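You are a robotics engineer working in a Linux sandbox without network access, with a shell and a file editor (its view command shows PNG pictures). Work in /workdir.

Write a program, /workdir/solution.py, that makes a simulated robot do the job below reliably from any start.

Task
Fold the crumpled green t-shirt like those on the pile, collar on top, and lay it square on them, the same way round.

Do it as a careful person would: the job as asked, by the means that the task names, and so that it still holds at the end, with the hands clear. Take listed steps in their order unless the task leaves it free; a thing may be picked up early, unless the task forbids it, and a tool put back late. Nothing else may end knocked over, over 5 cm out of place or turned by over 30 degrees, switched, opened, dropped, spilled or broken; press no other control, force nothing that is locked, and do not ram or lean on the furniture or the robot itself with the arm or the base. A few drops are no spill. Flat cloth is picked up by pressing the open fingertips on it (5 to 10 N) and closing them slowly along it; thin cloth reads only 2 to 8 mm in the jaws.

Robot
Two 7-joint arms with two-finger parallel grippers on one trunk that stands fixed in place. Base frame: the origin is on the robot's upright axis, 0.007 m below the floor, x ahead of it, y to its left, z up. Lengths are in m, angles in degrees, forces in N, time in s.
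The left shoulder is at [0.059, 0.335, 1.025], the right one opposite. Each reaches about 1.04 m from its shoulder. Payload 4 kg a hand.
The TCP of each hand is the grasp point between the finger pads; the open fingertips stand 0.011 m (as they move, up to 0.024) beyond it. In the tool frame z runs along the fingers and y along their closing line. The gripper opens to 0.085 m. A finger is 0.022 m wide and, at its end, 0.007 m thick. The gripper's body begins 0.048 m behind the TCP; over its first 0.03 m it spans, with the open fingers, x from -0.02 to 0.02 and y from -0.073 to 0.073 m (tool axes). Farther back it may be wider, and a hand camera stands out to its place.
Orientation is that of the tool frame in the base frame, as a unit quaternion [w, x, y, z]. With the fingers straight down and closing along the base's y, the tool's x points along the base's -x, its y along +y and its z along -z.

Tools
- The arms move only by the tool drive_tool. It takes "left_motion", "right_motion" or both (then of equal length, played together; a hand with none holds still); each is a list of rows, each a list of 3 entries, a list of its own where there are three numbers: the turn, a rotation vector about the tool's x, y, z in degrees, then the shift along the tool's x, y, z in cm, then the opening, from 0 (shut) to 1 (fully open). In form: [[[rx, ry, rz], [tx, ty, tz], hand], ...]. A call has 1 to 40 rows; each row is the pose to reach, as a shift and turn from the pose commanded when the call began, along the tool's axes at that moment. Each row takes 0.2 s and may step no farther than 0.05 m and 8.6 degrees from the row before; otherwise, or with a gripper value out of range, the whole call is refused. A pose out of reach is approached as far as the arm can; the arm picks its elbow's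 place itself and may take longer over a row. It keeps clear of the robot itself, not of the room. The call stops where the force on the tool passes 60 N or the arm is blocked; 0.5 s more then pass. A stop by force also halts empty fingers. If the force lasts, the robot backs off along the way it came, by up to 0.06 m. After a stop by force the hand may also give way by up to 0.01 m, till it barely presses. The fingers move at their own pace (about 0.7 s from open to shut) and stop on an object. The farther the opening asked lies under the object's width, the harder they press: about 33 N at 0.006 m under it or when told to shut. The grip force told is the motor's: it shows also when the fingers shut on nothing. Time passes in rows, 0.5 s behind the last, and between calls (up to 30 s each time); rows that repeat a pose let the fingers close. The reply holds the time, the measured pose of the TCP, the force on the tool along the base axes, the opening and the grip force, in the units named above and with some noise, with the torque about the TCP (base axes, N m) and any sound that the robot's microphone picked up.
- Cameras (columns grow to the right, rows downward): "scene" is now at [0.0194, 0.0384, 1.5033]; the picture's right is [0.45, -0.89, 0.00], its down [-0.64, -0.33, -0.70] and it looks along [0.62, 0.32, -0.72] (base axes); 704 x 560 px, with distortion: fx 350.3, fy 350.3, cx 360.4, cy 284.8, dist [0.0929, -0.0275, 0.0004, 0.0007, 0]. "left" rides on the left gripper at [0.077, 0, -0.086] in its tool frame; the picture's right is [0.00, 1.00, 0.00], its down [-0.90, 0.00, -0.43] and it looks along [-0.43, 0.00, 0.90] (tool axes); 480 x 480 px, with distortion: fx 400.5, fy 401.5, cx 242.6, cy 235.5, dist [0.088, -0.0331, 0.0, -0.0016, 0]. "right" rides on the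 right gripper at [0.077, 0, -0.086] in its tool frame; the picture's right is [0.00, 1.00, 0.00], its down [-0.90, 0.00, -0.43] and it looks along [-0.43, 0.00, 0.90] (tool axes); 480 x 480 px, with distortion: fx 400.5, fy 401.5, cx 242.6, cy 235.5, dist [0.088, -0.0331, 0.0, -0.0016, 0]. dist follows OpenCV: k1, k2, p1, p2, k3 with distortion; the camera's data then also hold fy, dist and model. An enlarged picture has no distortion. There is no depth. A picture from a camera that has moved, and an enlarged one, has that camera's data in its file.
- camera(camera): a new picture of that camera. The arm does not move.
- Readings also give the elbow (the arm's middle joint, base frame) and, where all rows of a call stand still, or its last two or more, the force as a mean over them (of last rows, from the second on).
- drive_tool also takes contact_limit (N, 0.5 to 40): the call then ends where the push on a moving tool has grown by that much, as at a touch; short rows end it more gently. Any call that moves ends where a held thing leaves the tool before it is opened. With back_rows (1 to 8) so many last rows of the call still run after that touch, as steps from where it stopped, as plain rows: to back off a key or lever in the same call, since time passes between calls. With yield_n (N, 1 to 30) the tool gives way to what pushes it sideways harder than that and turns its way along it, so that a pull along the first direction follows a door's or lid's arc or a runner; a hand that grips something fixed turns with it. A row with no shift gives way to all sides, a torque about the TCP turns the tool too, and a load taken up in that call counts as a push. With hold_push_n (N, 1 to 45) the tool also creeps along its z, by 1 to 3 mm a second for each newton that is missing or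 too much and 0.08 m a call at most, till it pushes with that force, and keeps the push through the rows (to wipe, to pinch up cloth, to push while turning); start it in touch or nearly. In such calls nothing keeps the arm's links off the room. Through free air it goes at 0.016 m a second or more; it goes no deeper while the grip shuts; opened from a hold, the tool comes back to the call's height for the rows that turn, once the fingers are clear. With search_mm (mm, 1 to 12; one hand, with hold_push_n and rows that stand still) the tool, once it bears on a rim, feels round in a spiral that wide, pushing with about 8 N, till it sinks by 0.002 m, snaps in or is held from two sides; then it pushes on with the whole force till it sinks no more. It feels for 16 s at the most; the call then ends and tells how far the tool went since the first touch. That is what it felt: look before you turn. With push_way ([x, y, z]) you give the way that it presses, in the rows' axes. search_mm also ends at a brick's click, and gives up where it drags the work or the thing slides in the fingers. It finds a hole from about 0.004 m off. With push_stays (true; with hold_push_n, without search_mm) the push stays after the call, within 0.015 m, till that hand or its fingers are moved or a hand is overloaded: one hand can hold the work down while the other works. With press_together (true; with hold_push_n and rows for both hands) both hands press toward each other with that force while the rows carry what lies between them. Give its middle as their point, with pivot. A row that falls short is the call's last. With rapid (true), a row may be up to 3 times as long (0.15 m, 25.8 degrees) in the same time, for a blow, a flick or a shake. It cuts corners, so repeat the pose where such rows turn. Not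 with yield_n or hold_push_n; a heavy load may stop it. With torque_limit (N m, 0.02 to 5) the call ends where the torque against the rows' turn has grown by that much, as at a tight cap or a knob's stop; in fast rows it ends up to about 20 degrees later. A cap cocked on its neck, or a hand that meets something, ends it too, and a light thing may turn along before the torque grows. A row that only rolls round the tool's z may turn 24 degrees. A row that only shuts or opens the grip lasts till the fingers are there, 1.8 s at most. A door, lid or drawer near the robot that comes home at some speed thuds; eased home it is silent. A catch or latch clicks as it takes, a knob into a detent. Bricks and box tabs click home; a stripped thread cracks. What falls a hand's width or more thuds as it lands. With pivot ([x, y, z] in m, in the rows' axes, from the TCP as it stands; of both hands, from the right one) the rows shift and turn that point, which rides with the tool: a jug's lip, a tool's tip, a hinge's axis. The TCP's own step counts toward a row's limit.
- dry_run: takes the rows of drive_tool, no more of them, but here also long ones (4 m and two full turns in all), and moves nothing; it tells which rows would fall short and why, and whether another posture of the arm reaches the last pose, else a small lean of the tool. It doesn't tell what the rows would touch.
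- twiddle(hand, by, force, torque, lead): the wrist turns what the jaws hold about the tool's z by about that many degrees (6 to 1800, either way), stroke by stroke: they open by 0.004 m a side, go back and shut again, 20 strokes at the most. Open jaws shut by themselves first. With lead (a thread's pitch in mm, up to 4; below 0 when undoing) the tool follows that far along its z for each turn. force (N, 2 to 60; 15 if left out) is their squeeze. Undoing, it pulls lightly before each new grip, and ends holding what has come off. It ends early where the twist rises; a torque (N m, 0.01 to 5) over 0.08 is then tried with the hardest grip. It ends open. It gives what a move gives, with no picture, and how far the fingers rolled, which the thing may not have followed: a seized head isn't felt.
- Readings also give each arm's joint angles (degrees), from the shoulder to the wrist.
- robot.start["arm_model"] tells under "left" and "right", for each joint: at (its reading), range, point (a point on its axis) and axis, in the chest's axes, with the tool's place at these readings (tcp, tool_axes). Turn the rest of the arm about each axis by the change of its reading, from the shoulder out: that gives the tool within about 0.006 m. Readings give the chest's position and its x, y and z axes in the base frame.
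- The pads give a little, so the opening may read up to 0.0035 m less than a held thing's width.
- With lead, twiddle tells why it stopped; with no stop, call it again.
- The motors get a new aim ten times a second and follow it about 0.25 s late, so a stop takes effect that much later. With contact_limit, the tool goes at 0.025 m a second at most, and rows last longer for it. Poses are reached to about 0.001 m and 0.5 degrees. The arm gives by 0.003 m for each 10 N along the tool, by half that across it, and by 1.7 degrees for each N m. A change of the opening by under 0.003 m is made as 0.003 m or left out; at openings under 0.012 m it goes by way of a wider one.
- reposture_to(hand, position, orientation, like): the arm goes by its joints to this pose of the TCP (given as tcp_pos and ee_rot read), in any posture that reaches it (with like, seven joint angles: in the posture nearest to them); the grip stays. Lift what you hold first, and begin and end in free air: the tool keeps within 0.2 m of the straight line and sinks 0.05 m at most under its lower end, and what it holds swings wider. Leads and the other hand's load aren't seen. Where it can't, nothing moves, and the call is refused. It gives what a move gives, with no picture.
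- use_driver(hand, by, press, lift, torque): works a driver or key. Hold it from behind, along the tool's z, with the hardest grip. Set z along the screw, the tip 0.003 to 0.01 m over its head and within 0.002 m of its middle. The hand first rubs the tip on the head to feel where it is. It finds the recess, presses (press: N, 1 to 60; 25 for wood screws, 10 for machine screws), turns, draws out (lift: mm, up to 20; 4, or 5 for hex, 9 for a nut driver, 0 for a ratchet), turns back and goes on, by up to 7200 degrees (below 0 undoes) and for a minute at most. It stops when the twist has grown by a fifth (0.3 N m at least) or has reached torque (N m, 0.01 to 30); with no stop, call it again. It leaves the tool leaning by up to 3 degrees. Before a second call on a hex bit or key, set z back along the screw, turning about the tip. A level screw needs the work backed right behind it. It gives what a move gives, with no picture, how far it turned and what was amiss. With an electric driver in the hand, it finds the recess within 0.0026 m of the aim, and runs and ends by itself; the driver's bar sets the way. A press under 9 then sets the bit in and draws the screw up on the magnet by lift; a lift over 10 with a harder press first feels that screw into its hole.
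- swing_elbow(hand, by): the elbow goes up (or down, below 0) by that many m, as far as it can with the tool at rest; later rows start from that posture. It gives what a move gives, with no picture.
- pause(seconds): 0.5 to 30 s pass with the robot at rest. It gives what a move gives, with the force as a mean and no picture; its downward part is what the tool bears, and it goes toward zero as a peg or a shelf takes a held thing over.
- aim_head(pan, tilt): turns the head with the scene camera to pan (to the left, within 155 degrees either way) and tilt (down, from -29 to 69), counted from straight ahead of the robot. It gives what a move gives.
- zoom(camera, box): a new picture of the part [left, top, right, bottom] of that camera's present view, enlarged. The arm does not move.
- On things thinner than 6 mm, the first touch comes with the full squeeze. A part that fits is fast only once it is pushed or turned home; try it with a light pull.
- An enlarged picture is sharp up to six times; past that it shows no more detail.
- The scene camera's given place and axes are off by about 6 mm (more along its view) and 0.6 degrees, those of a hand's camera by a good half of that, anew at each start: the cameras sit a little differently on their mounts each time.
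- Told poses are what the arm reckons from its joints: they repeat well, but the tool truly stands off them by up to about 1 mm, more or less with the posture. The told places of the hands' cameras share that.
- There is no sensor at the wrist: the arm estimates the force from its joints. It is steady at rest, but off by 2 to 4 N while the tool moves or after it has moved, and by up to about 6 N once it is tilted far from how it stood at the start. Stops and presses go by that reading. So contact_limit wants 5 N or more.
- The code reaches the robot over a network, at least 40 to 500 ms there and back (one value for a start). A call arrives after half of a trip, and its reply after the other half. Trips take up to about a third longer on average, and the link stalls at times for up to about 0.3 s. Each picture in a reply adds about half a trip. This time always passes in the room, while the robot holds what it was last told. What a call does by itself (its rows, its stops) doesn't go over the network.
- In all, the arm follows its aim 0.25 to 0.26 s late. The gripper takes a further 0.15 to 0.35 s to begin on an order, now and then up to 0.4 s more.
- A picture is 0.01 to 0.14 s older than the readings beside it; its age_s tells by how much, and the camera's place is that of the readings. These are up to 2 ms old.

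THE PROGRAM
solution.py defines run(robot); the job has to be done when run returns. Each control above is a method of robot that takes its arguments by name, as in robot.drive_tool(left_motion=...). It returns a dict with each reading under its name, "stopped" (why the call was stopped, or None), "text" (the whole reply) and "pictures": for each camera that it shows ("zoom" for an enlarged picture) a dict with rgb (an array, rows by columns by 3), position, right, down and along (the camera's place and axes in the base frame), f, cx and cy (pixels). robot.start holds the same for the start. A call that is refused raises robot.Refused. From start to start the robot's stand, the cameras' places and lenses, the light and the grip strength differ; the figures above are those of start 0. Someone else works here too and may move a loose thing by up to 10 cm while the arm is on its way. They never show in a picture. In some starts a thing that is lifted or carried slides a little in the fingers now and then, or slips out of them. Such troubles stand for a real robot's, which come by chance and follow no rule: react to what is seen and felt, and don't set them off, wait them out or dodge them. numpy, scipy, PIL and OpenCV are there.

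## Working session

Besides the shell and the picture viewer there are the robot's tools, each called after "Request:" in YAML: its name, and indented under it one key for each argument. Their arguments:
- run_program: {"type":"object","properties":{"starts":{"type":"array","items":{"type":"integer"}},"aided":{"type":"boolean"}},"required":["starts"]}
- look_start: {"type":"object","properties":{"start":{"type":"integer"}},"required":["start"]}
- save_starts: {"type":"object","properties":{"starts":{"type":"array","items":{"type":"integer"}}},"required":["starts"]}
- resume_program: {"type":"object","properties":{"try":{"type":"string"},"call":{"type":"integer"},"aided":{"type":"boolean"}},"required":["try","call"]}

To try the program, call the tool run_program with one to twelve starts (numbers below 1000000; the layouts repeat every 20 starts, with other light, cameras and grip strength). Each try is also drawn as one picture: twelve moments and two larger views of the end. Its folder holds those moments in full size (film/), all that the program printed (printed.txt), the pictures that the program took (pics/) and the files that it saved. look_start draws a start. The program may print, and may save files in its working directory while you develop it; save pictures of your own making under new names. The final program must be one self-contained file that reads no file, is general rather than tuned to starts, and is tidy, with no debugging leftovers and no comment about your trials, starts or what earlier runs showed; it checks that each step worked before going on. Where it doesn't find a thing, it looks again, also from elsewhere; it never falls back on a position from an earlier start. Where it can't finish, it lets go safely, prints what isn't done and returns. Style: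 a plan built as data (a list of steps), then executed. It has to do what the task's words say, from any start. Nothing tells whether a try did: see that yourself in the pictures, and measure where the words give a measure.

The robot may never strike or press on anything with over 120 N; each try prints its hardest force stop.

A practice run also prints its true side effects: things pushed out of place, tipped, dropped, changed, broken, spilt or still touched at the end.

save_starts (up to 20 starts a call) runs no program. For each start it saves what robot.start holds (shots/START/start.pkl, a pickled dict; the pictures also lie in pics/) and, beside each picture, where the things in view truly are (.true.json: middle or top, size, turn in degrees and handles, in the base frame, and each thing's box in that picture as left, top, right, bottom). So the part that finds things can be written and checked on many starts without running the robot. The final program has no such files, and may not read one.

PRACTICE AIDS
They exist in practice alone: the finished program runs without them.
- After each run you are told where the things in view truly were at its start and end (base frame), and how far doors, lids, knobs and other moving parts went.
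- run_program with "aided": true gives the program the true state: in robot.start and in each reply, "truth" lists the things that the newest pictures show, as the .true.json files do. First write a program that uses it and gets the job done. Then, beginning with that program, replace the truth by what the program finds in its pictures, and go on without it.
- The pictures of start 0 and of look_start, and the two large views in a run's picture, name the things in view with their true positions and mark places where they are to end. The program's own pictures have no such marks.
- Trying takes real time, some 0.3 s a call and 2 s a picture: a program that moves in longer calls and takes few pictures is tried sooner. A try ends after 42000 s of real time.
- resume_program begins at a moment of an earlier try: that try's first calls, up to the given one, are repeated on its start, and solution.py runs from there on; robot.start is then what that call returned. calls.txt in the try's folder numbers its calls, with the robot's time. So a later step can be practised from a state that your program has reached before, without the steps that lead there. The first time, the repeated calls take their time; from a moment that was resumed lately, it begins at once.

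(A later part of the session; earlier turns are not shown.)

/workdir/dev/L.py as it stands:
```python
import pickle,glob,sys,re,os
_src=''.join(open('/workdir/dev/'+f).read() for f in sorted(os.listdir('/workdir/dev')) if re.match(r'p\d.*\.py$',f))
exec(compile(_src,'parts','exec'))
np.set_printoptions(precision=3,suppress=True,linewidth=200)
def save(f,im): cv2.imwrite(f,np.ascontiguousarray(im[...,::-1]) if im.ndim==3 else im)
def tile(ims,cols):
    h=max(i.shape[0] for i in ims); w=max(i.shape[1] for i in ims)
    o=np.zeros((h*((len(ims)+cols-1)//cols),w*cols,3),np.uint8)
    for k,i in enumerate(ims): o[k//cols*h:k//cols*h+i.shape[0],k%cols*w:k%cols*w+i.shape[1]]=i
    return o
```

```bash
cd /workdir/dev; cat p6_job.py
```

```text
# ---------------------------------------------------------------- holds and folds

# Places of the pattern by which the shirt is lifted, each with the way out of the cloth there.
SHOULDER_WAY = toward(32.0)
UPPER_SLEEVE = (np.array([-0.093, 0.2]), SHOULDER_WAY)
SHOULDER = (np.array([-0.071, 0.165]), SHOULDER_WAY)
SLEEVE_TIP = (SLEEVE, toward(78.0))
HEM_CORNER = (HEM, toward(135.0))
WAIST, WAIST_GAP = np.array([-0.215, 0.14]), 0.03
CREASE = np.array([[-0.05, 0.095], [-0.21, 0.095]])
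DOUBLED = both_sides(*np.array([[-0.225, 0.16], [-0.204, 0.19], [-0.12, 0.24], [-0.01, 0.16], [0.0, 0.0], [-0.225, 0.0]]))
FOLDED_HEIGHT = 0.03
WAIST_LEAD = 0.02  # the doubled waist is stiffer than the shoulders, so its hand goes ahead

# place: the spot in the pattern's frame. miss: how far the cloth's edge there lies from the pattern's.
Spot = namedtuple("Spot", "xy place miss")
# A line along which the doubled shirt is lifted. along: the two spots' x in the frame of the finished fold.
Crease = namedtuple("Crease", "spots along side")


def hold_spot(sight, frame, hold, flip):
    """Where to pinch the shirt for one of the holds."""
    point, way = (part * flip for part in hold)
    local = SHIRT.near(sight.outline, frame, point)
    if hold[1] is SHOULDER_WAY:
        rim = sight.outline[np.argmin(norm(sight.outline - local.world(point)))]
        stretch = point + np.linspace(-0.03, 0.03, 5)[:, None] * turned(way, 90.0)
        miss = 0.5 * norm(rim - frame.world(point)) + 1.5 * sight.gaps(local.world(stretch)).mean()
    else:
        rim = sight.outline[np.argmin(norm(sight.outline - local.world(point + 0.08 * way)))]
        miss = norm(rim - frame.world(point))
    return Spot(sight.inward(rim, 0.016), point - 0.016 * way, miss)


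def hold_choices(sight, frame):
    """Kinds of two-handed holds with their spots, and what speaks against each besides the misses."""
    flips = (1.0, MIRROR)
    tips, hems = ([hold_spot(sight, frame, hold, flip) for flip in flips] for hold in (SLEEVE_TIP, HEM_CORNER))
    tops = []
    for flip, tip in zip(flips, tips):
        spots = [hold_spot(sight, frame, UPPER_SLEEVE, flip), hold_spot(sight, frame, SHOULDER, flip), tip]
        tops.append(spots[np.argmin([spot.miss + extra for spot, extra in zip(spots, (0.0, 0.006, 0.008))])])
    return [("top", tops, 0.0), ("hem", hems, 0.045)] + [("side", pair, 0.025) for pair in zip(tips, hems)]


def spreading_lays(planner, kind, spots, face_up):
    """Ways to lay the shirt out face up from a hold, so that each hand can then take its own side of the waist."""
    pair = np.array([spot.place for spot in spots]) * (1.0 if face_up else MIRROR)
    along = unit(pair[0] - pair[1])
    trail = turned(along, 90.0) * np.sign(turned(along, 90.0) @ (MIDDLE - pair[0]))
    span = min(norm(pair[0] - pair[1]) - 0.006, norm(spots[0].xy - spots[1].xy) + 0.02 * (kind != "hem"))
    held = pair.mean(0) + np.outer([0.5, -0.5], along * span)
    depth = (SHIRT.loop - held[0]) @ trail
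    cover = hull(SHIRT.loop[(depth > -0.03) & (depth <= depth.max() - 0.03 * (kind == "side"))])
    tilts = ((0.0, 0),) if face_up else ((40.0, 0), (0.0, 20 if kind == "top" else 60))
    waist = both_sides(WAIST)
    return [Lay(drape_way(held, trail, depth.max(), drag, 0.012 if face_up else 0.025), cover, DRAPE, tilt,
                lambda frames, cost=cost + more: cost + planner.grip_costs(frames.each(waist), ROUGHLY),
                lambda frame: skew(frame.world(waist)) < 110 and planner.grips(frame.world(waist), ROUGHLY, orders=[HANDS]))
            for drag, cost in ((0.05, 0), (-0.01, 25)) for tilt, more in tilts]


def diagonal_lays(planner, span):
    """Ways to lay the shirt out from two far corners, so that both sleeves can then be reached."""
    def lay(way):
        sleeves = np.array([[[0.04, 0.2], [0.27, -0.09]], [[0.27, 0.09], [0.04, -0.2]]]) * [way, 1]
        return Lay(drape_way(both_sides(np.array([0.0, span / 2])), np.array([way, 0.0]), 0.28, 0.03),
                   both_sides(np.array([-0.02 * way, 0.25]), np.array([0.29 * way, 0.12])), DRAPE, 0.0,
                   lambda frames: sum(planner.grip_costs(frames.each(pair), ANY_WAY) for pair in sleeves))

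    return [lay(1.0), lay(-1.0)]


def body_lies_flat(sight, frame):
    """Whether the waist can be pinched at both sides with nothing else caught, and the hem tells where it is."""
    def gap(points):
        return [sight.gaps(frame.world(np.array(points) * flip)).mean() for flip in (1.0, MIRROR)]

    sides = gap([[x, 0.154] for x in (-0.235, -0.25, -0.27)])
    hem = gap([[HEM[0], y] for y in (0.03, 0.07, 0.11)])
    top = sight.covers(frame.world(both_sides(np.array([-0.118, 0.13]), np.array([-0.118, 0.05]))))
    LOG("flat?", np.array(sides), np.array(hem), top)  # dbg
    return max(sides) < 0.016 and min(hem) < 0.012 and max(hem) < 0.035 and bool(top.all())


def edge_from(loop, start, way):
    """The point at which a line from `start` leaves a loop; the start itself if it never meets it."""
    own = loop - start
    ahead = own[np.abs(own @ turned(way, 90.0)) < 0.01] @ way
    return start + np.multiply(way, np.median(ahead[ahead > ahead.max() - 0.03]) if len(ahead) else 0.0)


def onto_cloth(pose, inside):
    """Where a pinch at an edge has to aim if its fingers lean, and so touch with their heels, or shut across the edge."""
    inward = unit(inside - pose.tip[:2])
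    across = abs(toward(pose.heading + 90.0) @ inward)
    return pose.tip[:2] + 0.008 * (across * inward + pose.lean / max(norm(pose.lean), 20.0))


def find_creases(sight, laid):
    """The lines by which the doubled shirt can be lifted with all its layers; `laid` is where it was meant to lie."""
    lettering = sight.lettering()
    if not shows_whole(lettering):
        raise Setback("the chest does not lie smooth on top")
    chest = sight.view.relevel(lettering.frame.centre, sight.z + CLOTH, sight.z + 3 * CLOTH)
    frame = Rect(chest, laid.angle + wrap(lettering.frame.angle - laid.angle, 180.0), None)
    across = np.linspace(-0.1, 0.1, 9)
    thick, thin = sight.plumb_outline(0.008), sight.plumb_outline(0.004)
    slope = np.polyfit(across, [edge_from(frame.local(thick), [0, y], [-1, 0])[0] for y in across], 1)[0]
    frame = frame._replace(angle=frame.angle - np.degrees(slope))
    frame = frame._replace(centre=frame.world(-CHEST))
    thick, thin = frame.local(thick), frame.local(thin)
    fold = np.array([edge_from(thick, [-0.1, y], [-1, 0])[0] for y in across])
    top = thin[np.abs(thin[:, 1]) < 0.1, 0].max()
    hem = {side: edge_from(thin, [-0.1, 0.125 * side], [1, 0])[0] for side in (1, -1)}
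    LOG("half: slope %.1f top %.3f" % (np.degrees(slope), top), "fold", fold, "hem", hem, "width", thin[:, 1].min(), thin[:, 1].max(), "laid", laid.local(frame.centre), wrap(frame.angle - laid.angle), OWN(frame))  # dbg
    SHOW("half", sight, frame)  # dbg
    if abs(np.degrees(slope)) > 11 or np.ptp(fold) > 0.022 or top > 0.016 or not 0.2 < top - fold.mean() < 0.24:
        raise Setback("the fold across the waist is not straight or not in the middle")
    if thin[:, 1].min() > -0.17 or thin[:, 1].max() < 0.17 or min(hem.values()) < -0.058:
        raise Setback("a sleeve or the hem lies folded in")
    creases, middle = [], (top + fold.mean()) / 2 - 0.006
    for side in (1, -1):
        if hem[side] > -0.04:
            y = CREASE[0, 1] * side
            spots = np.array([[min(CREASE[0, 0], hem[side] - 0.028), y], edge_from(thick, [-0.1, y], [-1, 0]) + [0.013, 0]])
            creases.append(Crease(frame.world(spots), spots[:, 0] - middle, side))
    if not creases:
        raise Setback("the hem does not reach up to the shoulders")
    return creases


class LastFold:
    """Plans the fold onto the pile. The pile is slid to a station for it, where both hands can work over it."""

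    def __init__(self, bench, home):
        self.planner, self.home, self.height = bench.planner(), home, bench.pile_top - bench.z
        side = np.sign(home.local(bench.table.centre)[1])
        self.stations = []
        for far in np.arange(0.0, 0.46, 0.05):
            options = [home._replace(centre=home.world([slant * far, side * far])) for slant in np.linspace(-0.16, 0.16, 9)]
            self.stations.append(min(options, key=lambda pile: norm(pile.centre)
                                     + 3 * max(0.035 - bench.table.depth(pile.corners()).min(), 0)))

    def lay(self, along, side):
        """Lays the hanging shirt down in three: the far sleeve first, back to the far crease, and over again."""
        near, far = self.home.half[1] - 0.014, -self.home.half[1]
        stages = [(far + 0.16, 0.34, 0), (far + 0.15, 0.325, 0), (far + 0.041, 0.245, WAIST_LEAD),
                  (far - 0.074, 0.15, WAIST_LEAD), (far - 0.064, 0.145, WAIST_LEAD), (near - 0.02, 0.03, 0), (near, 0.016, 0)]
        way = [[[along[0] + 0.001, y * side, self.height + z], [along[1] - 0.001, (y - lead) * side, self.height + z]]
               for y, z, lead in stages]
        return Lay(np.array(way), None, 0.07, 25.0)

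    def room(self, station, cloth):
        """How far points of the shirt keep from the pile on its way to a station."""
        passage = Rect((self.home.centre + station.centre) / 2, self.home.angle,
                       self.home.half + np.abs(self.home.local(station.centre)) / 2)
        return -passage.depth(cloth).max(-1) - 0.025

    def twist(self, legs, side, pile):
        """By how much the fingers have to lean otherwise than is best for the cloth."""
        return sum(norm(legs[-1][hand].lean - turned([0.0, -25.0 * side], pile.angle)) + norm(legs[-3][hand].lean) / 2
                   for hand in HANDS) + 60 * norm(pile.centre - self.home.centre)

    @cached_property
    def twists(self):
        """The twist at each station, for each crease and each way of sharing it between the hands."""
        def twist(side, order, pile):
            headings = [pile.angle + 180.0 * round((azimuth(hand, pile.centre) - pile.angle) / 180) for hand in order]
            legs = self.planner.lay_legs(order, headings, self.lay(CREASE[:, 0] - CHEST[0], side), pile)
            return self.twist(legs, side, pile) if legs else OUT_OF_REACH

        return {(side, order): np.array([twist(side, order, pile) for pile in self.stations])
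                for side, order in product((1, -1), (HANDS, HANDS[::-1]))}

    def costs(self, frames):
        """Roughly how awkward the fold is if the doubled shirt lies in each of many frames."""
        room = np.stack([self.room(station, frames.each(DOUBLED)) for station in self.stations], -1)
        cramped = 8000 * np.maximum(0.02 - room, 0)
        return 0.1 * np.abs(wrap(frames.angle - self.home.angle)) + np.min(
            [(cramped + twists).min(-1)
             + self.planner.grip_costs(frames.each(CREASE[::int(SIDE[order[0]])] * [1, side]), SQUARELY) / 2
             for (side, order), twists in self.twists.items()], 0)

    def fits(self, frame):
        creases = [Crease(frame.world(CREASE * [1, side]), CREASE[:, 0] - CHEST[0], side) for side in (1, -1)]
        return self.best_station(creases, frame.world(DOUBLED), 1) is not None

    def best_station(self, creases, cloth, choices=3):
        free = [station for station in self.stations if self.room(station, cloth) > 0][-choices:]
        cost, plan = min((self.carry(creases, station) for station in free), key=lambda found: found[0], default=(0, None))
        return plan and plan.frame

    def carry(self, creases, pile):
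        """The cost and the carry that fold the shirt onto a pile best; the carry is None if the arms can't."""
        options = [(np.inf, None)]
        for crease in creases:
            lay = self.lay(crease.along, crease.side)
            rise = at(0.08 * turned(unit(crease.spots[0] - crease.spots[1]), -90.0 * crease.side), 0.37)
            for grip in self.planner.grips(crease.spots, SQUARELY):
                legs = self.planner.legs(grip, rise, lay, pile)
                if legs:
                    options.append((self.twist(legs, crease.side, pile) + grip.cost / 2, Carry(grip, legs, pile, lay)))
        if len(options) > 1: LASTFOLD(*min(options, key=lambda option: option[0])[::-1])  # dbg
        return min(options, key=lambda option: option[0])


# ---------------------------------------------------------------- the job

class Job:
    """The steps of the job. Each one checks its own result and raises Setback if it is not good."""

    def __init__(self, robot):
        self.bench = Bench(robot)
        self.sight = None  # the newest look at the shirt
        self.frame = None  # where its pattern is thought to lie
        self.face_up = False
        self.on_pile = False
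        self.home = None  # where the pile belongs
        self.pile_disturbed = False

    def survey(self):
        self.bench.survey()
        self.home = self.bench.pile
        DUMP("bench", dict(z=self.bench.z, pile_top=self.bench.pile_top, pile=tuple(self.home), table=tuple(self.bench.table), fix=self.bench.fix))  # dbg

    # -- making room

    def check_pile(self):
        """Looks at the pile. If the robot has not disturbed it, it belongs where it is now."""
        bench = self.bench
        bench.find_pile(bench.pile.centre, FOLDED_HEIGHT * self.on_pile)
        if not self.pile_disturbed and norm(bench.pile.centre - self.home.centre) > 0.025:
            self.home = bench.pile

    def clear_pile(self):
        """Takes the shirt off the pile if it lies on it or against it, and sees that the pile is in its place."""
        bench = self.bench
        with suppress(Setback):
            bench.find_pile(bench.pile.centre, FOLDED_HEIGHT * self.on_pile)
        sight = None if self.on_pile else bench.search_table()
        if sight is None or sight.gaps(resample(bench.pile_shadow(sight.view), 0.005)).min() < 0.004:
            self.pile_disturbed, self.on_pile, self.frame, self.face_up = True, False, None, False
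            if sight is None:
                spot, z, thickness = bench.pile.world([0.07, 0.04]), bench.pile_top, 0.02
            else:
                spot = sight.inward(sight.outline[np.argmax(bench.planner().room(sight.outline))], 0.02)
                z, thickness = bench.z, 0.005
            hand = max(HANDS, key=lambda hand: norm(bench.planner().lane(hand).end - bench.pile.centre)
                       - (lean_needed(hand, spot, z) > STEEPEST))
            bench.pinch({hand: easy_pose(hand, spot, z)}, bench.pile.centre, thickness)
            bench.set_aside(hand)
        self.check_pile()
        if self.pile_disturbed:
            self.return_pile()

    def return_pile(self):
        bench = self.bench

        def within(distance):
            return norm(bench.pile.centre - self.home.centre) < distance and abs(wrap(bench.pile.angle - self.home.angle)) < 20

        for _ in range(10):
            if within(0.018) or not bench.push_pile(self.home, FOLDED_HEIGHT * self.on_pile):
                break
        if not within(0.04):
            raise GiveUp("the pile does not go back to its place")

    # -- spreading

    def spread(self):
        """Lifts and lays the shirt by better and better holds till its body lies flat, face up."""
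        self.sight, used = self.bench.look(self.bench.table.corners()), []
        for turn in range(10):
            CAP(self)  # dbg
            sight = self.sight
            match = SHIRT.find(sight.outline, self.frame)
            self.judge_face(match.frame)
            self.frame = SHIRT.near(sight.outline, match.frame, np.array([-0.35, 0.0]), 0.13)
            LOG("match %.2f up %d cover %.2f" % (match.score, self.face_up, signed_area(sight.outline) / signed_area(PATTERN)))  # dbg
            if turn and self.face_up and body_lies_flat(sight, self.frame):
                return
            known = match.score > 0.45 and signed_area(sight.outline) > 0.4 * signed_area(PATTERN)
            if not (known and len(used) < 4 and self.lay_out(match.frame, used)):
                self.open_up(*(self.known_corner(match.frame) if known else self.any_corner()))
                used = []
        raise Setback("the shirt does not come to lie flat")

    def judge_face(self, frame):
        """The print shows on the front. Where the top is flopped over, what was thought before still holds."""
        lettering = self.sight.lettering()
        if lettering.area > 9e-4 or (lettering.area > 4e-4 and self.sight.gaps(lettering.frame.centre) > 0.03):
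            self.face_up = True
        elif self.sight.covers(frame.world(both_sides(NECK - [0.03, 0.0]))).all():
            self.face_up = False

    def can_pinch(self, hand, xy):
        bench = self.bench
        return (lean_needed(hand, xy, bench.z, most=STEEPEST) < OUT_OF_REACH) & (bench.planner().room(xy) > 0.005)

    def trailing_hands(self):
        """The hands that have a good lane on this table, the right one first."""
        costs = {hand: self.bench.planner().lane(hand).cost for hand in HANDS[::-1]}
        return [hand for hand, cost in costs.items() if cost < min(costs.values()) + 50]

    def any_corner(self):
        """A spot at a point that stands out from the heap, and the hand that takes it."""
        sight, hands = self.sight, self.trailing_hands()
        facing = np.sum(normals(sight.outline, 8) * unit(sight.view.eye[:2] - sight.outline), -1)
        able = np.array([self.can_pinch(hand, sight.outline) for hand in hands])
        best = np.argmax(sight.bulges() + 0.02 * np.minimum(facing, 0) + able.any(0))
        return sight.inward(sight.outline[best], 0.015), hands[np.argmax(able[:, best])]

    def known_corner(self, frame):
        """The same for the clearest corner of the pattern. Each side has its hand, so that the collar ends far."""
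        hands = self.trailing_hands()
        corners = [(hold_spot(self.sight, frame, hold, flip), HANDS[k if self.face_up else 1 - k])
                   for hold in (SLEEVE_TIP, HEM_CORNER) for k, flip in enumerate((1.0, MIRROR))]
        for spot, hand in sorted(corners, key=lambda corner: corner[0].miss):
            if spot.miss < 0.04 and hand in hands and self.can_pinch(hand, spot.xy):
                return spot.xy, hand
        return self.any_corner()

    def open_up(self, spot, hand):
        """Takes the shirt by its farthest point again and again till two far corners are held, and lays it out."""
        bench, sight, arms, before = self.bench, self.sight, self.bench.arms, None
        SHOW("heap", sight, spots=[spot])  # dbg
        for long_enough in np.arange(0.45, 0.395, -0.01):
            away = before and 0.035 * unit(arms.pose[before].tip[:2] - spot)
            if before == hand:
                bench.let_go(before, away=away)
            bench.pinch({hand: easy_pose(hand, spot, bench.z)}, sight.outline.mean(0))
            if before == OTHER[hand]:
                bench.let_go(before, away=away)
                bench.park(before)
            lane = bench.trail(hand, shakes=3)
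            sight = bench.look(np.vstack([end + 0.1 * toward(np.arange(0.0, 360, 45)) for end in lane]))
            lengths = norm(sight.plumb_outline(0.005) - arms.pose[hand].tip[:2])
            handy = self.can_pinch(OTHER[hand], sight.outline)
            foot = np.argmax(lengths + 2 * sight.bulges() + 0.1 * handy - (lengths < lengths.max() - 0.04))
            spot = sight.inward(sight.plumb_outline(0.005)[foot], 0.015)
            SHOW("rope", sight, spots=[spot], text="%.3f" % lengths.max())  # dbg
            if arms.width(hand) < 0.0008 or lengths.max() > 0.53:
                raise Setback("the shirt has slipped out of the fingers")
            if handy[foot] and lengths.max() > long_enough:
                break
            before, hand = hand, OTHER[hand] if handy[foot] and OTHER[hand] in self.trailing_hands() else hand
        else:
            raise Setback("the shirt does not shake out to its full length")
        grip = Grip(0.0, HANDS, {hand: arms.pose[hand], OTHER[hand]: easy_pose(OTHER[hand], spot, bench.z)})
        planner = bench.planner()
        lays = diagonal_lays(planner, norm(at(spot, bench.z) - arms.pose[hand].tip) + 0.004)
        if not self.carry(sight, planner.carry([grip], 0.15 * UP, lays)):
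            raise Setback("the hands cannot lay the shirt out from there")
        self.frame, self.face_up = None, False

    def lay_out(self, frame, used):
        """Lays the shirt out anew by the hold that lies most open; tells whether there was one."""
        sight, planner = self.sight, self.bench.planner()
        choices = [(sum(spot.miss for spot in spots) + extra + 0.025 * used.count(kind), kind, spots)
                   for kind, spots, extra in hold_choices(sight, frame)]
        LOG("holds", [(c[1], round(c[0], 3), np.round([s.miss for s in c[2]], 3), np.round([s.place[1] for s in c[2]], 2)) for c in choices])  # dbg
        for cost, kind, spots in sorted(choices, key=lambda choice: choice[0]):
            if cost > 0.2:
                break
            pair = np.array([spot.xy for spot in spots])
            rise = at(0.5 * (sight.outline.mean(0) - pair.mean(0)), 0.25)
            LOG("hold", kind); SHOW("open", sight, frame, spots=pair, text="%s up %d" % (kind, self.face_up))  # dbg
            if self.carry(sight, planner.carry(planner.grips(pair, ANY_WAY, 0.03), rise,
                                               spreading_lays(planner, kind, spots, self.face_up))):
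                used.append(kind)
                self.face_up = True
                return True
        return False

    def carry(self, sight, plan, *pinch):
        """Runs a carry over the table, if there is one, and looks at the result."""
        if plan:
            self.bench.carry(sight, plan, *pinch)
            self.sight, self.frame = self.bench.look(plan.frame.world(plan.lay.cover)), plan.frame
        return bool(plan)

    # -- folding

    def fold_in_half(self):
        """Lifts the shirt by both sides of its waist and lays it down doubled, with the chest on top."""
        with suppress(Setback):
            self.check_pile()
        sight, planner, last, spots = self.sight, self.bench.planner(), LastFold(self.bench, self.home), np.zeros((2, 2))
        for k, side in enumerate((1, -1)):
            local = SHIRT.near(sight.outline, self.frame, np.array([-0.3, 0.15 * side]), 0.14)
            rim = edge_from(local.local(sight.outline), [-0.245, 0.0], [0, side])
            spots[k] = local.world([WAIST[0], rim[1] - 0.014 * side])
        for grip in planner.grips(spots, ROUGHLY, WAIST_GAP)[:1]:
            spots = np.array([onto_cloth(grip.poses[hand], spots.mean(0)) for hand in grip.order])
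        SHOW("flat", sight, self.frame, spots=spots)  # dbg
        held = both_sides(np.array([WAIST[0] + WAIST_GAP / 2, min(norm(spots[0] - spots[1]) / 2 + 0.004, 0.143)]))
        lays = [Lay(drape_way(held, np.array([1.0, 0.0]), -held[0, 0] + 0.005, 0.03), DOUBLED * [1.0, 0.88], 0.12, tilt,
                    lambda frames, cost=cost: cost + last.costs(frames), last.fits)
                for tilt, cost in ((25.0, 0), (0.0, 60))]
        grips, rise = planner.grips(spots, ROUGHLY, WAIST_GAP), at(-0.1 * toward(self.frame.angle), 0.24)
        if not self.carry(sight, planner.carry(grips, rise, lays), 0.004, (TWO_LAYERS, TWO_LAYERS)):
            raise Setback("the hands cannot double the shirt where it lies")
        find_creases(self.sight, self.frame)

    def fetch_pile(self):
        bench = self.bench
        self.check_pile()
        station = LastFold(bench, self.home).best_station(find_creases(self.sight, self.frame), self.sight.outline)
        if station is None:
            raise Setback("the hands cannot take the shirt to the pile from where it lies")
        for allowed in (0.025, 0.035, 0.045, 0.06):
            if norm(bench.pile.centre - station.centre) < allowed:
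                return
            self.pile_disturbed = True
            bench.slide_pile(station.centre)
        raise Setback("the pile does not follow the fingers")

    def fold_onto_pile(self):
        """Lifts the doubled shirt along one crease, so that this side falls under, and folds it onto the pile."""
        bench = self.bench
        sight = bench.look(self.sight.outline)
        _, plan = LastFold(bench, self.home).carry(find_creases(sight, self.frame), bench.top_shirt)
        if plan is None:
            raise Setback("the hands cannot take the shirt to the pile from where it lies")
        SHOW("crease", sight, spots=[pose.tip for pose in plan.grip.poses.values()])  # dbg
        bench.carry(sight, plan, 0.006, (FOUR_LAYERS, TWO_LAYERS))
        self.on_pile = True

    def inspect(self):
        """From above, nothing may stand out over the pile, and the print must lie square in its middle."""
        bench, pile = self.bench, self.bench.top_shirt
        views = bench.look_down(at(pile.centre, bench.pile_top + FOLDED_HEIGHT))
        view = views[1]
        DUMP("stereo", [v.picture for v in views])  # dbg
        grid, level = Grid(pile._replace(half=pile.half + 0.07), 0.001), bench.pile_top + FOLDED_HEIGHT / 2
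        image = view.from_above(grid, level)
        FINAL(self, view, grid, image)  # dbg
        found = patches(green_mask(image), 0.02 / grid.cell ** 2)
        lettering = find_lettering(grid, image, found[0]) if found else Lettering(None, 0.0)
        if not shows_whole(lettering):
            raise Setback("the chest does not lie smooth on top of the pile")
        loop = pile.local(grid.outline(found[0]))
        overhang = np.r_[loop.max(0) - pile.half, -loop.min(0) - pile.half]
        astray = pile.local(view.relevel(lettering.frame.centre, level, bench.pile_top + FOLDED_HEIGHT))
        askew = wrap(lettering.frame.angle - pile.angle, 180.0)
        LOG("inspect", overhang, astray, askew, lettering); print("inspect", overhang, astray, round(askew))  # dbg
        if overhang.max() > 0.018 or np.abs(astray).max() > 0.02 or abs(askew) > 9:
            raise Setback("the shirt does not lie square on the pile")

    def wind_up(self):
        """Leaves the place safe and in order when the job cannot be finished."""
        self.bench.free_hands()
        if self.pile_disturbed:
            with suppress(Setback):
                self.check_pile()
            self.return_pile()


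# again: the step from which the work is taken up after a setback.
Step = namedtuple("Step", "goal action again")
PLAN = [
    Step("find the shirt and the pile", Job.survey, Job.survey),
    Step("have the shirt lie clear of the pile", Job.clear_pile, Job.clear_pile),
    Step("spread the shirt face up", Job.spread, Job.clear_pile),
    Step("fold its lower half under", Job.fold_in_half, Job.clear_pile),
    Step("slide the pile to where both hands reach", Job.fetch_pile, Job.clear_pile),
    Step("fold the sides under and lay it on the pile", Job.fold_onto_pile, Job.clear_pile),
    Step("have it lie neat and square on the pile", Job.inspect, Job.clear_pile),
    Step("push the pile back to its place", Job.return_pile, Job.return_pile),
]
MOST_SETBACKS, LAST_RESTART = 14, 1700.0


def run(robot):
    job, done, setbacks = Job(robot), 0, 0
    try:
        while done < len(PLAN):
            step = PLAN[done]
            try:
                LOG("STEP", step.goal, job.bench.arms.state["clock"])  # dbg
                step.action(job)
                done += 1
            except (Setback, robot.Refused) as trouble:
                setbacks += 1
                LOG("SETBACK", trouble)  # dbg
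                if setbacks > MOST_SETBACKS or job.bench.arms.state["clock"] > LAST_RESTART:
                    raise GiveUp(str(trouble)) from trouble
                print(f"Trying again, since {trouble}.")
                with suppress(Setback, robot.Refused):
                    job.bench.free_hands()
                done = [other.action for other in PLAN].index(step.again)
    except GiveUp as reason:
        with suppress(Setback, GiveUp, robot.Refused):
            job.wind_up()
        print(f"Stopped, since {reason}. Not done: " + "; ".join(step.goal for step in PLAN[done:]) + ".")
    else:
        print("The shirt lies folded on the pile.")
```

```bash
cd /workdir/dev; cat p5_bench.py
```

```text
# ---------------------------------------------------------------- the workplace and basic skills

USUAL_TABLE_HEIGHT = 0.75
PINCH_PUSH, SLIDE_PUSH = 6.5, 15.0
SOME_CLOTH, TWO_LAYERS, FOUR_LAYERS = 0.0016, 0.0024, 0.0046  # the least that a pinch of each reads in the jaws


def tip_shortening(gap):
    """How much less far open fingers reach than shut ones."""
    return 0.0572 * (1 - np.sqrt(1 - (max(gap / 2 - 0.005, 0) / 0.0572) ** 2))


def corner_drop(pose):
    """How far the lowest corner of leaning fingers lies under the middle of their end."""
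    return 0.011 * np.sin(np.radians(norm(pose.lean)))


def upright_pose(hand, xy, z, gap):
    return Pose(at(xy, z), float(azimuth(hand, xy)), np.zeros(2), gap)


def easy_pose(hand, xy, z, gap=PINCH_GAP):
    return within_reach(hand, upright_pose(hand, xy, z, gap))


def nearer_hand(*places):
    return min(HANDS, key=lambda hand: max(norm(place - ARM_AXIS[hand]) for place in places))


class Bench:
    """The table with the pile on it, and what the hands can do there."""

    def __init__(self, robot):
        self.arms = Arms(robot)
        self.fix = np.zeros(6)
        self.z = USUAL_TABLE_HEIGHT
        self.wide = self.table = self.pile = self.top_shirt = self.pile_top = None

    def planner(self):
        return Planner(self.table, self.z, self.pile)

    # -- looking

    def zoom(self, points, margin=6):
        uv = View(self.wide, self.fix).pixels(points)
        size = np.array(self.wide["rgb"].shape[1::-1])
        box = np.r_[np.clip(uv.min(0) - margin, 0, size - 40), np.clip(uv.max(0) + margin, 40, size)]
        return self.arms.call("zoom", camera="scene", box=[int(v) for v in box])["pictures"]["zoom"]

    def pile_shadow(self, view):
        """The part of the table that the pile hides."""
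        rim = self.pile._replace(half=self.pile.half + 0.02).corners()
        return hull(np.vstack([rim, view.relevel(rim, self.pile_top, self.z)]))

    def search(self, area):
        """The largest piece of green cloth in an area, apart from the pile; None if there is none."""
        view, grid = View(self.zoom(at(area.corners(), self.z)), self.fix), Grid(area, 0.0015)
        image = view.from_above(grid, self.z + CLOTH)
        found = patches(green_mask(image) & ~grid.filled(self.pile_shadow(view)), 0.012 / grid.cell ** 2)
        DUMP("look", (view.picture, self.fix, tuple(area), self.z, dict(TRUTH), tuple(self.pile)))  # dbg
        return Sight(view, grid, image, found[0], grid.outline(found[0]), self.z) if found else None

    def search_table(self):
        return self.search(self.table._replace(half=self.table.half + 0.03))

    def look(self, around):
        """The shirt, seen closely where it is expected and else on the whole table."""
        spots = self.table.local(around)
        low, high = spots.min(0) - 0.06, spots.max(0) + 0.06
        sight = self.search(Rect(self.table.world((low + high) / 2), self.table.angle, (high - low) / 2))
        if sight is None or sight.mask[2:-2, 2:-2].sum() < sight.mask.sum():
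            sight = self.search_table()
        if sight is None:
            raise Setback("the shirt is not to be seen on the table")
        return sight

    def look_down(self, target):
        """Three views from a hand's camera side by side, the middle one as nearly above a point as an arm gets."""
        for lean, hand in product(range(15, 66, 5), HANDS):
            way = toward(azimuth(hand, target))
            pose = Pose(target - 0.42 * finger_axis((lean - 15) * way), float(bearing(way)), lean * way, FULL_GAP)
            pose = shifted(pose, -tool_turn(pose).apply(CAMERA_FROM_TIP))
            if strain(hand, pose.tip, pose.lean) == 0:
                break
        poses, views = [shifted(pose, at(aside * turned(way, 90.0), 0.0)) for aside in (-0.07, 0.0, 0.07)], []
        self.go({hand: poses[0]})
        for pose in poses:
            self.arms.move({hand: pose}, {"rows": 2})
            views.append(View(self.arms.call("camera", camera=hand)["pictures"][hand]))
        self.park()
        return views

    def find_pile(self, near, load=0.0):
        """Looks where the pile lies; `load` is how much higher it has grown."""
        top = self.pile_top + load
        for reach in (0.26, 0.5):
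            grid = Grid(Rect(near, self.table.angle, np.full(2, reach)), 0.0015)
            view = View(self.zoom(at(near + reach * toward(np.arange(0.0, 360, 30)), top)), self.fix)
            image = view.from_above(grid, top)
            found = patches(green_mask(image), 0.02 / grid.cell ** 2)
            if not found:
                continue
            mask = min(found, key=lambda patch: norm(grid.points()[patch].mean(0) - near))
            loop, lettering = grid.outline(mask, 0.003), find_lettering(grid, image, mask)
            seen, miss = track_stack(view, loop, self.z, top, self.pile or fit_stack(view, loop, self.z, top))
            LOG("pile", seen, lettering, TRUTH.get("pile")); LOG("miss %.4f" % miss)  # dbg
            if miss < 0.008:
                self.pile = self.top_shirt = seen
                if shows_whole(lettering) and not load:
                    self.top_shirt = Rect(view.relevel(lettering.frame.centre, top, top - 0.008),
                                          seen.angle + wrap(lettering.frame.angle - seen.angle, 180.0) / 2, seen.half)
                return
        raise Setback("the pile cannot be made out")

    # -- getting to know the place

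    def green_things(self):
        """The outlines of the two largest green things in view, the squarer one last."""
        self.wide = self.arms.call("camera", camera="scene")["pictures"]["scene"]
        grid = Grid(Rect(np.array([0.7, 0.0]), 0.0, np.array([0.6, 1.1])), 0.004)
        image = View(self.wide).from_above(grid, self.z + 0.02)
        masks = patches(ndimage.binary_fill_holes(green_mask(image)), 0.015 / grid.cell ** 2)[:2]
        loops = [grid.outline(mask) for mask in masks]
        return sorted(loops, key=lambda loop: signed_area(loop) / np.prod(bounding_rect(loop).half))

    def survey(self):
        """Finds heap, pile and table, feels their heights and trues the camera on the fingertips."""
        for hand in HANDS:
            self.arms.straighten(hand)
        for pan in (None, 0, 35, -35):
            if pan is not None:
                self.arms.call("aim_head", pan=pan, tilt=45)
            things = self.green_things()
            if len(things) == 2:
                break
        else:
            raise GiveUp("the crumpled shirt and the pile were not both found")
        heap, pile = (loop.mean(0) for loop in things)
        self.table = find_table(View(self.wide), self.z, heap)
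        spots = Grid(self.table, 0.02).points().reshape(-1, 2)
        spots = spots[(self.table.depth(spots) > 0.07) & (cKDTree(np.vstack(things)).query(spots)[0] > 0.09)]
        poses = {}
        for hand in HANDS:
            wish = heap + (0.1 + 0.25 * SIDE[hand] * np.sign((heap - pile)[1])) * unit(heap - pile)
            cost = lean_needed(hand, spots, self.z) + 60 * norm(spots - wish) + 30 * norm(spots)
            poses[hand] = easy_pose(hand, spots[np.argmin(cost)], self.z + 0.04, gap=0.0)
        self.arms.move({hand: shifted(pose, 0.12 * UP) for hand, pose in poses.items()}, poses, speed=FREE, swing=True)
        heights = np.array([self.feel_height(hand) for hand in HANDS])
        self.z = float(heights[heights < heights.min() + 0.004].mean())
        self.true_camera()
        self.table = find_table(View(self.wide, self.fix), self.z, heap)
        self.park()
        self.pile, self.pile_top = None, self.z + 0.04
        self.find_pile(pile)
        pile, hand = self.pile.centre, nearer_hand(self.pile.centre)
        self.go({hand: easy_pose(hand, pile + 0.03 * unit(ARM_AXIS[hand] - pile), self.z + 0.09, gap=0.0)})
        self.pile, self.pile_top = None, self.feel_height(hand)
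        self.park()
        if self.pile_top < self.z + 0.01:
            raise Setback("the fingers missed the pile")
        self.find_pile(pile)

    def feel_height(self, hand):
        arms = self.arms
        if not arms.move({hand: shifted(arms.pose[hand], -0.16 * UP)}, speed=0.025, contact_limit=6):
            raise GiveUp("no surface was felt under the fingers")
        touch = arms.pose[hand]
        arms.move({hand: shifted(touch, 0.02 * UP)}, {"rows": 2})
        return touch.tip[2] - corner_drop(touch)

    def true_camera(self):
        """Corrects the scene camera's told mount by where it sees the shut fingers just over the table."""
        arms = self.arms
        for needed in (2, 2, 1, 1):
            sightings = []
            for hand in HANDS:
                pose = arms.measured(hand, 0.0)
                picture = self.zoom(pose.tip[None], 45)
                pixel = find_fingertip(View(picture), pose.tip, tool_turn(pose))
                if pixel is not None:
                    sightings.append((picture, pose.tip, pixel))
            fix = camera_fix(sightings)
            LOG("sightings", len(sightings), fix)  # dbg
            if fix is not None and len(sightings) >= needed:
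                self.fix = fix
                return
            arms.move({hand: shifted(pose, at(0.02 * unit(pose.tip[:2]), 0.005), lean=pose.lean + 8 * unit(pose.tip[:2]))
                       for hand, pose in arms.pose.items()}, {"rows": 2})
        raise GiveUp("the fingertips could not be seen to true the camera")

    # -- moving

    def raised(self, pose):
        return shifted(pose, max(self.z + 0.125 - pose.tip[2], 0.0) * UP)

    def go(self, poses):
        """Takes empty hands to poses, over everything on the table; one after the other where they would meet."""
        def above(own):
            own = {hand: self.raised(own[hand]) for hand in poses}
            return kept_apart(own) if len(own) == 2 else own

        up, over, down = above(self.arms.pose), above(poses), {**poses, "speed": CARRY}
        ways = [[over]] + [[{hand: over[hand]} for hand in order if hand in over] for order in (HANDS, HANDS[::-1])]
        for way in ways:
            if self.arms.least_clearance(self.arms.rows([up, *way, down], FREE, True)) > 0.008:
                break
        self.arms.move(up, *way, down, speed=FREE, swing=True)

    def park(self, *hands):
        away = {hand: park_pose(hand) for hand in hands or HANDS}
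        away = {hand: pose for hand, pose in away.items() if norm(pose.tip - self.arms.pose[hand].tip) > 0.03}
        if away:
            self.go(away)

    # -- handling cloth

    def pinch(self, poses, inside, thickness=0.003, least=None):
        """Presses the open fingertips on the cloth and shuts them along it.

        A hand that then holds less than its `least` width tries again, nearer to `inside`."""
        arms, least = self.arms, least or dict.fromkeys(HANDS, SOME_CLOTH)
        for attempt in range(3):
            level = {hand: shifted(pose, corner_drop(pose) * UP + tip_shortening(pose.gap) * finger_axis(pose.lean))
                     for hand, pose in poses.items()}
            hover = {hand: shifted(pose, (0.015 + 2 * thickness) * UP) for hand, pose in level.items()}
            if attempt:
                arms.move({hand: arms.pose[hand]._replace(gap=pose.gap) for hand, pose in poses.items()}, hover,
                          speed=GENTLE)
            else:
                self.go(hover)
            arms.locate(*poses)
            touch = {hand: shifted(pose, (thickness - 0.001) * UP) for hand, pose in level.items()}
            arms.move(touch, speed=0.04)
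            arms.move({**touch, "rows": 2}, {hand: pose._replace(gap=0.0) for hand, pose in touch.items()},
                      hold_push_n=PINCH_PUSH)
            arms.locate(*poses)
            if max(arms.width(hand) for hand in poses) > 0.02:
                arms.move({hand: arms.pose[hand]._replace(gap=0.0) for hand in poses})
            poses = {hand: shifted(pose, at((0.01 if arms.width(hand) < SOME_CLOTH else 0.004) * unit(inside - pose.tip[:2]), 0.0))
                     for hand, pose in poses.items() if arms.width(hand) < least[hand]}
            if not poses:
                return
            LOG("REPINCH", {hand: arms.width(hand) for hand in poses})  # dbg
        raise Setback("the fingers get too little cloth")

    def let_go(self, *hands, away=np.zeros(2)):
        opened = {hand: shifted(self.arms.pose[hand], 0.001 * UP, gap=0.025) for hand in hands}
        self.arms.move({**opened, "rows": 3},
                       {**{hand: shifted(pose, at(0.3 * away, 0.002)) for hand, pose in opened.items()}, "rows": 2},
                       {hand: shifted(pose, at(away, 0.03)) for hand, pose in opened.items()}, speed=GENTLE)

    def carry(self, sight, plan, thickness=0.003, least=(SOME_CLOTH, SOME_CLOTH)):
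        """Pinches the shirt with both hands, lays it down as planned and takes the hands away."""
        self.pinch({hand: pose for hand, pose in plan.grip.poses.items() if pose.gap > 0}, sight.outline.mean(0),
                   thickness, dict(zip(plan.grip.order, least)))
        self.arms.move(*plan.legs[:7])
        AIR(self)  # dbg
        self.arms.move(*plan.legs[7:])
        onward = turned(np.subtract(*plan.lay.way[[-1, -2], 1, :2]), plan.frame.angle)
        self.let_go(*HANDS, away=0.035 * unit(onward))
        self.park()

    def trail(self, hand, shakes=0):
        """Lifts what one hand holds till it hangs free, shakes it and lays it down along a lane, which it returns."""
        def leg(xy, height, speed=CARRY):
            return {hand: upright_pose(hand, xy, self.z + height, 0.0), "speed": speed}

        now, (_, start, end) = self.arms.pose[hand], self.planner().lane(hand)
        lift = [{hand: shifted(now, 0.04 * UP), "speed": GENTLE}]
        if self.pile.depth(now.tip) > -0.1:
            lift.append(leg(now.tip, HANGING + 0.03))
        shake = [leg(start, HANGING + 0.08, 0.65), leg(start, HANGING - 0.05, 0.65)] * shakes
        self.arms.move(*lift, leg(start, HANGING, 0.33), *shake[:-1], leg(start, HANGING - 0.02, 0.5), {"rows": 2},
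                       leg(end, 0.03))
        return start, end

    def set_aside(self, hand):
        """Lays what one hand holds on the freest part of the table and lets go."""
        self.trail(hand)
        self.let_go(hand)
        self.park()

    def free_hands(self):
        """Puts down whatever the hands still hold and takes them away."""
        arms = self.arms
        holding = [hand for hand in HANDS if arms.pose[hand].gap == 0 and 0.0008 < arms.width(hand) < 0.02]
        for hand in HANDS:
            arms.pose[hand] = arms.measured(hand, 0.0 if hand in holding else max(arms.width(hand), 0.025))
        high = [hand for hand in holding if arms.pose[hand].tip[2] > self.z + 0.07][-1:]
        rest = [hand for hand in HANDS if hand not in high]
        self.let_go(*rest)
        self.park(*rest)
        for hand in high:
            self.set_aside(hand)

    # -- shifting the pile

    def slide_pile(self, goal):
        """Draws the pile toward a place with the shut fingers pressed on its top, a little ahead of its middle."""
        arms, shift = self.arms, goal - self.pile.centre
        spot = self.pile.centre + 0.048 * unit(shift)
        hand = nearer_hand(spot, spot + shift)
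        start, end = (easy_pose(hand, xy, self.pile_top, gap=0.0) for xy in (spot, spot + shift))
        heel = 0.008 * unit(start.lean)
        start, end = (within_reach(hand, shifted(pose, at(heel, corner_drop(pose) + 0.002), heading=start.heading))
                      for pose in (start, end))
        self.go({hand: shifted(start, 0.02 * UP)})
        arms.locate(hand)
        arms.move({hand: start}, speed=0.04)
        down = tool_turn(start).inv().apply(-UP).tolist()
        arms.move({hand: start, "rows": 6}, hold_push_n=PINCH_PUSH, push_way=down)
        arms.move({hand: start, "rows": 5}, {hand: end}, speed=max(0.05, norm(shift) / 6.5), hold_push_n=SLIDE_PUSH, push_way=down)
        arms.locate(hand)
        arms.move({hand: shifted(arms.pose[hand], 0.03 * UP, gap=0.025)}, speed=GENTLE)
        self.park()
        self.find_pile(goal)

    def pushing_poses(self, contact, normal, height):
        """Poses that touch only the foot of a stack's side, whose inward normal is given, with the height of the touch.

        Where both fingers can touch, they are open; else they are shut."""
        ends = np.array([[x, y, -back] for wide, thick, back in FINGER_BLOCKS for x in (-wide, wide) for y in (-thick, thick)])
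        for lean, aside, roll in product(range(20, 57, 6), range(-75, 76, 15), range(0, 360, 30)):
            gap = FULL_GAP if aside == 0 and roll % 180 == 0 else 0.0
            pose = Pose(None, bearing(normal) + aside + roll, lean * turned(normal, aside), gap)
            turn = tool_turn(pose)
            corners = turn.apply(ends - tip_shortening(gap) * UP)
            first = corners[np.argmax(corners[:, :2] @ normal - 0.01 * corners[:, 2])]
            tip = at(contact - first[:2] * (gap == 0) - (first[:2] @ normal) * normal * (gap > 0),
                     self.z + 0.003 - corners[:, 2].min())
            balls = tip + turn.apply(HAND_BALLS[1:, :3]) - at(contact, self.z + height)
            space = norm(np.maximum(np.column_stack([-balls[:, :2] @ normal, balls[:, 2]]), 0)) - HAND_BALLS[1:, 3]
            if gap > 0 or space.min() > -0.004:
                yield pose._replace(tip=tip), tip[2] + first[2] - self.z

    def push_pile(self, goal, load):
        """Pushes the pile by its lowest shirt toward a place and turn. Shut fingers do so only for a short stroke."""
        pile, planner = self.pile, self.planner()
        shift = goal.centre - pile.centre
        quarter = round(float(wrap(bearing(shift) - goal.angle)) / 90)
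        normal = toward(goal.angle + 90 * quarter)
        way = turned(normal, np.clip(wrap(bearing(shift) - bearing(normal)), -15, 15))
        length = shift @ normal / (way @ normal)
        contact = pile.centre - (pile.half[quarter % 2] - 0.004) / (way @ toward(pile.angle + 90 * quarter)) * way
        steering = at(turned(way, -90.0) * np.clip(0.002 * wrap(goal.angle - pile.angle), -0.03, 0.03), 0.0)
        options = []
        for (pose, touch), hand in product(self.pushing_poses(contact, normal, self.pile_top + load - self.z), HANDS):
            arm = azimuth(hand, contact)
            pose = shifted(pose, steering * (pose.gap == 0), heading=arm + wrap(pose.heading - arm))
            travel = np.linspace(-0.035, length if pose.gap else min(length, 0.07), 50)
            stroke = max(travel[strain(hand, pose.tip + at(np.outer(travel, way), 0.0), pose.lean) < 0.002], default=0.0)
            if stroke > 0.008 and planner.can_take(hand, shifted(pose, at(travel[0] * way, 0.0))):
                gain = min(stroke, 0.09) + 0.01 * (pose.gap > 0) - 5 * abs(touch - 0.011) - 2e-5 * abs(pose.heading - arm)
                options.append((gain, hand, pose, stroke))
        if not options:
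            return False
        _, hand, pose, stroke = max(options, key=lambda option: option[0])
        LOG("push", hand, "lean %.0f aside %.0f roll %.0f gap %.2f touch %.4f stroke %.3f of %.3f" % (norm(pose.lean), wrap(bearing(pose.lean) - bearing(normal)), wrap(pose.heading - bearing(pose.lean)), pose.gap, _, stroke, length))  # dbg
        self.go({hand: shifted(pose, at(-0.035 * way, 0.02))})
        self.arms.locate(hand)
        self.arms.move(*({hand: shifted(pose, at(far * way, 0.0))} for far in (-0.035, stroke, stroke - 0.035)), speed=0.07)
        self.park()
        self.find_pile(pile.centre + stroke * way, load)
        return True
```

```bash
cd /workdir/dev; python t14.py 017; python t20.py 017; cat t14.py; cat t20.py
```

```text
107 [-0.02   0.035] 0.44; 15 [-0.032 -0.005] 0.44; 2000 [-0.036  0.104] 0.43; 2001 [-0.001 -0.001] 0.44; 2007 [-0.022  0.033] 0.44; 2008 [-0.003 -0.001] 0.44; 2009 [-0.002 -0.002] 0.44; 2014 [-0.002 -0.   ] 0.44; 2016 [-0.037  0.067] 0.44; 2019 [-0.001 -0.003] 0.44; 47 [-0.004 -0.002] 0.44; 017/107 h 46 shade 0.36 std 0.090 edge 0.081 fill 0.89 over [ 7  5 -4 10] size [203 225] ang 0 pl [0 1] -0 [111  94]
017/15 h 47 shade 0.30 std 0.080 edge 0.046 fill 0.90 over [10  1 -4 14] size [199 234] ang 2 pl [-2  0] -1 [114  91]
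017/2000 h 28 shade 0.19 std 0.058 edge 0.049 fill 0.89 over [12 11 -1 17] size [215 233] ang 0 pl [-1  3] -0 [111  93]
017/2001 h 33 shade 0.29 std 0.072 edge 0.054 fill 0.90 over [8 3 9 0] size [186 236] ang -1 pl [ 1 -2] 0 [109  91]
017/2007 h 35 shade 0.17 std 0.041 edge 0.045 fill 0.90 over [ 8  1 -5 11] size [195 225] ang 1 pl [0 0] 0 [111  91]
017/2008 h 32 shade 0.10 std 0.025 edge 0.052 fill 0.93 over [3 9 4 4] size [195 231] ang 0 pl [0 0] 1 [111  90]
017/2009 h 41 shade 0.25 std 0.076 edge 0.058 fill 0.94 over [-3  0  3  3] size [186 222] ang 2 pl [ 0 -1] -0 [110  92]
017/2014 h 50 shade 0.12 std 0.030 edge 0.050 fill 0.88 over [ 8  2 11  4] size [192 244] ang 0 pl [-1  0] -0 [112  93]
017/2016 h 39 shade 0.17 std 0.043 edge 0.049 fill 0.91 over [-2 -1  4 10] size [194 223] ang -0 pl [0 0] 0 [110  92]
017/2019 h 46 shade 0.18 std 0.053 edge 0.047 fill 0.91 over [21 -2 -8 12] size [188 232] ang -1 pl [3 0] 0 [110  89]
017/47 h 35 shade 0.20 std 0.050 edge 0.051 fill 0.90 over [6 1 3 6] size [193 235] ang -0 pl [-1 -1] -1 [112  93]
from L import *
ims=[]
for f in sorted(glob.glob('/workdir/runs/'+sys.argv[1]+'*/k*_final.pkl')):
    pic,pile,top,tr=pickle.load(open(f,'rb')); pile=Rect(*pile); v=View(pic); g=Grid(pile._replace(half=pile.half+.045),.0007)
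    im=v.from_above(g,top+.015); G=im[...,1].astype(float); G=G/np.median(G[green_mask(im)])
    o=np.uint8(np.clip((G-.4)*255,0,255))[...,None].repeat(3,-1).copy()
    t=sorted(tr['pile'],key=lambda x:-x[0][2])[0]; T=Rect(np.array(t[0][:2]),t[1],np.array([.1145,.0945]))
    for p in resample(T.corners(),.01): cv2.circle(o,tuple(int(x) for x in g.pixels(p)),1,(255,255,0),-1)
    for p in tr['shirt']['corners']+[tr['shirt']['neck']]: cv2.circle(o,tuple(int(x) for x in g.pixels(np.array(p))),3,(255,0,0),-1)
    n=f.split('start')[1].split('/')[0]; cv2.putText(o,n,(5,25),0,.8,(255,0,0),2); ims.append(o); print(n,pile.local(v.eye),round(v.eye[2]-top,2),end='; ')
save('/tmp/a.jpg',tile(ims,5))
from L import *
ims=[]
for f in sorted(sum([glob.glob('/workdir/runs/%s*/k*_final.pkl'%r) for r in sys.argv[1:]],[])):
    pic,pile,top,tr=pickle.load(open(f,'rb')); pile=Rect(*pile); v=View(pic); g=Grid(pile._replace(half=pile.half+.04),.001)
    im=v.from_above(g,top+.015); m=patches(green_mask(im),20000)[0]; let=find_lettering(g,im,m)
    own=pile.local(g.points()); G=np.log(np.float32(im[...,1])+1)
    pr=let.frame._replace(half=let.frame.half*1.75+.012).depth(g.points())>0
    inner=(np.abs(own)<pile.half-.022).all(-1); lc=pile.local(let.frame.centre)
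    collar=(own[...,0]>lc[0]+.03)&(np.abs(own[...,1]-lc[1])<.065)|(own[...,0]>lc[0]+.075)
    zone=inner&~pr&~collar
    def blur(s): 
        w=np.float32(zone); return cv2.GaussianBlur(G*w,(0,0),s)/np.maximum(cv2.GaussianBlur(w,(0,0),s),1e-3)
    lo=blur(5); hi=blur(1.5)-lo
    t=sorted(tr['pile'],key=lambda x:-x[0][2])[0]; h=tr['shirt']['top_z']-t[0][2]-.0105
    loop=pile.local(g.outline(m)); br=bounding_rect(loop); fill=signed_area(loop)/4/np.prod(br.half)
    n=f.split('runs/')[1].split('/')[0].replace('_start','/')
    print(n,'h %d'%(1000*h),'shade %.2f'%np.subtract(*np.percentile(lo[zone],[98,2])),'std %.3f'%lo[zone].std(),'edge %.3f'%np.percentile(np.abs(hi[zone]),99.5),'fill %.2f'%fill,'over',np.int32(1000*np.r_[loop.max(0)-pile.half,-loop.min(0)-pile.half]),'size',np.int32(2000*np.sort(br.half)),'ang %.0f'%wrap(br.angle,90),'pl',np.int32(1000*pile.local(np.array(t[0]))),'%.0f'%wrap(t[1]-pile.angle),np.int32(1000*pile.half))
    o=np.uint8(np.clip((np.exp(G)/np.median(np.exp(G)[m])-.4)*255,0,255))[...,None].repeat(3,-1).copy(); o[...,2][zone]//=2; cv2.putText(o,n,(5,20),0,.6,(255,0,0),2); ims.append(o)
save('/tmp/a.jpg',tile(ims,6))
```

```bash
cd /workdir/dev; python t14.py 017 >/dev/null; cp /tmp/a.jpg /tmp/a17.jpg; ls ../runs/017_start2000 | head -80; tail -40 ../runs/017_start2000/printed.txt | cut -c1-300
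```

```text
calls.txt
d021_heap.jpg
d027_rope.jpg
d034_rope.jpg
d039_air.jpg
d043_open.jpg
d048_air.jpg
d052_open.jpg
d057_air.jpg
d061_open.jpg
d066_air.jpg
d070_open.jpg
d075_air.jpg
d079_heap.jpg
d084_rope.jpg
d092_rope.jpg
d097_air.jpg
d101_heap.jpg
d107_rope.jpg
d114_rope.jpg
d119_air.jpg
d123_open.jpg
d128_air.jpg
d133_flat.jpg
d138_air.jpg
d142_half.jpg
d143_half.jpg
d151_crease.jpg
d151_half.jpg
d159_air.jpg
d171_final.jpg
d172_side.jpg
film
film.png
k017_bench.pkl
k019_look.pkl
k021_look.pkl
k027_look.pkl
k034_look.pkl
k043_look.pkl
k052_look.pkl
k061_look.pkl
k070_look.pkl
k079_look.pkl
k084_look.pkl
k092_look.pkl
k101_look.pkl
k107_look.pkl
k114_look.pkl
k123_look.pkl
k132_look.pkl
k142_look.pkl
k151_look.pkl
k171_final.pkl
k171_stereo.pkl
log.txt
pics
printed.txt
solution.py
inspect [ 0.012  0.011 -0.001  0.018] [0.002 0.005] 4
The shirt lies folded on the pile.
```

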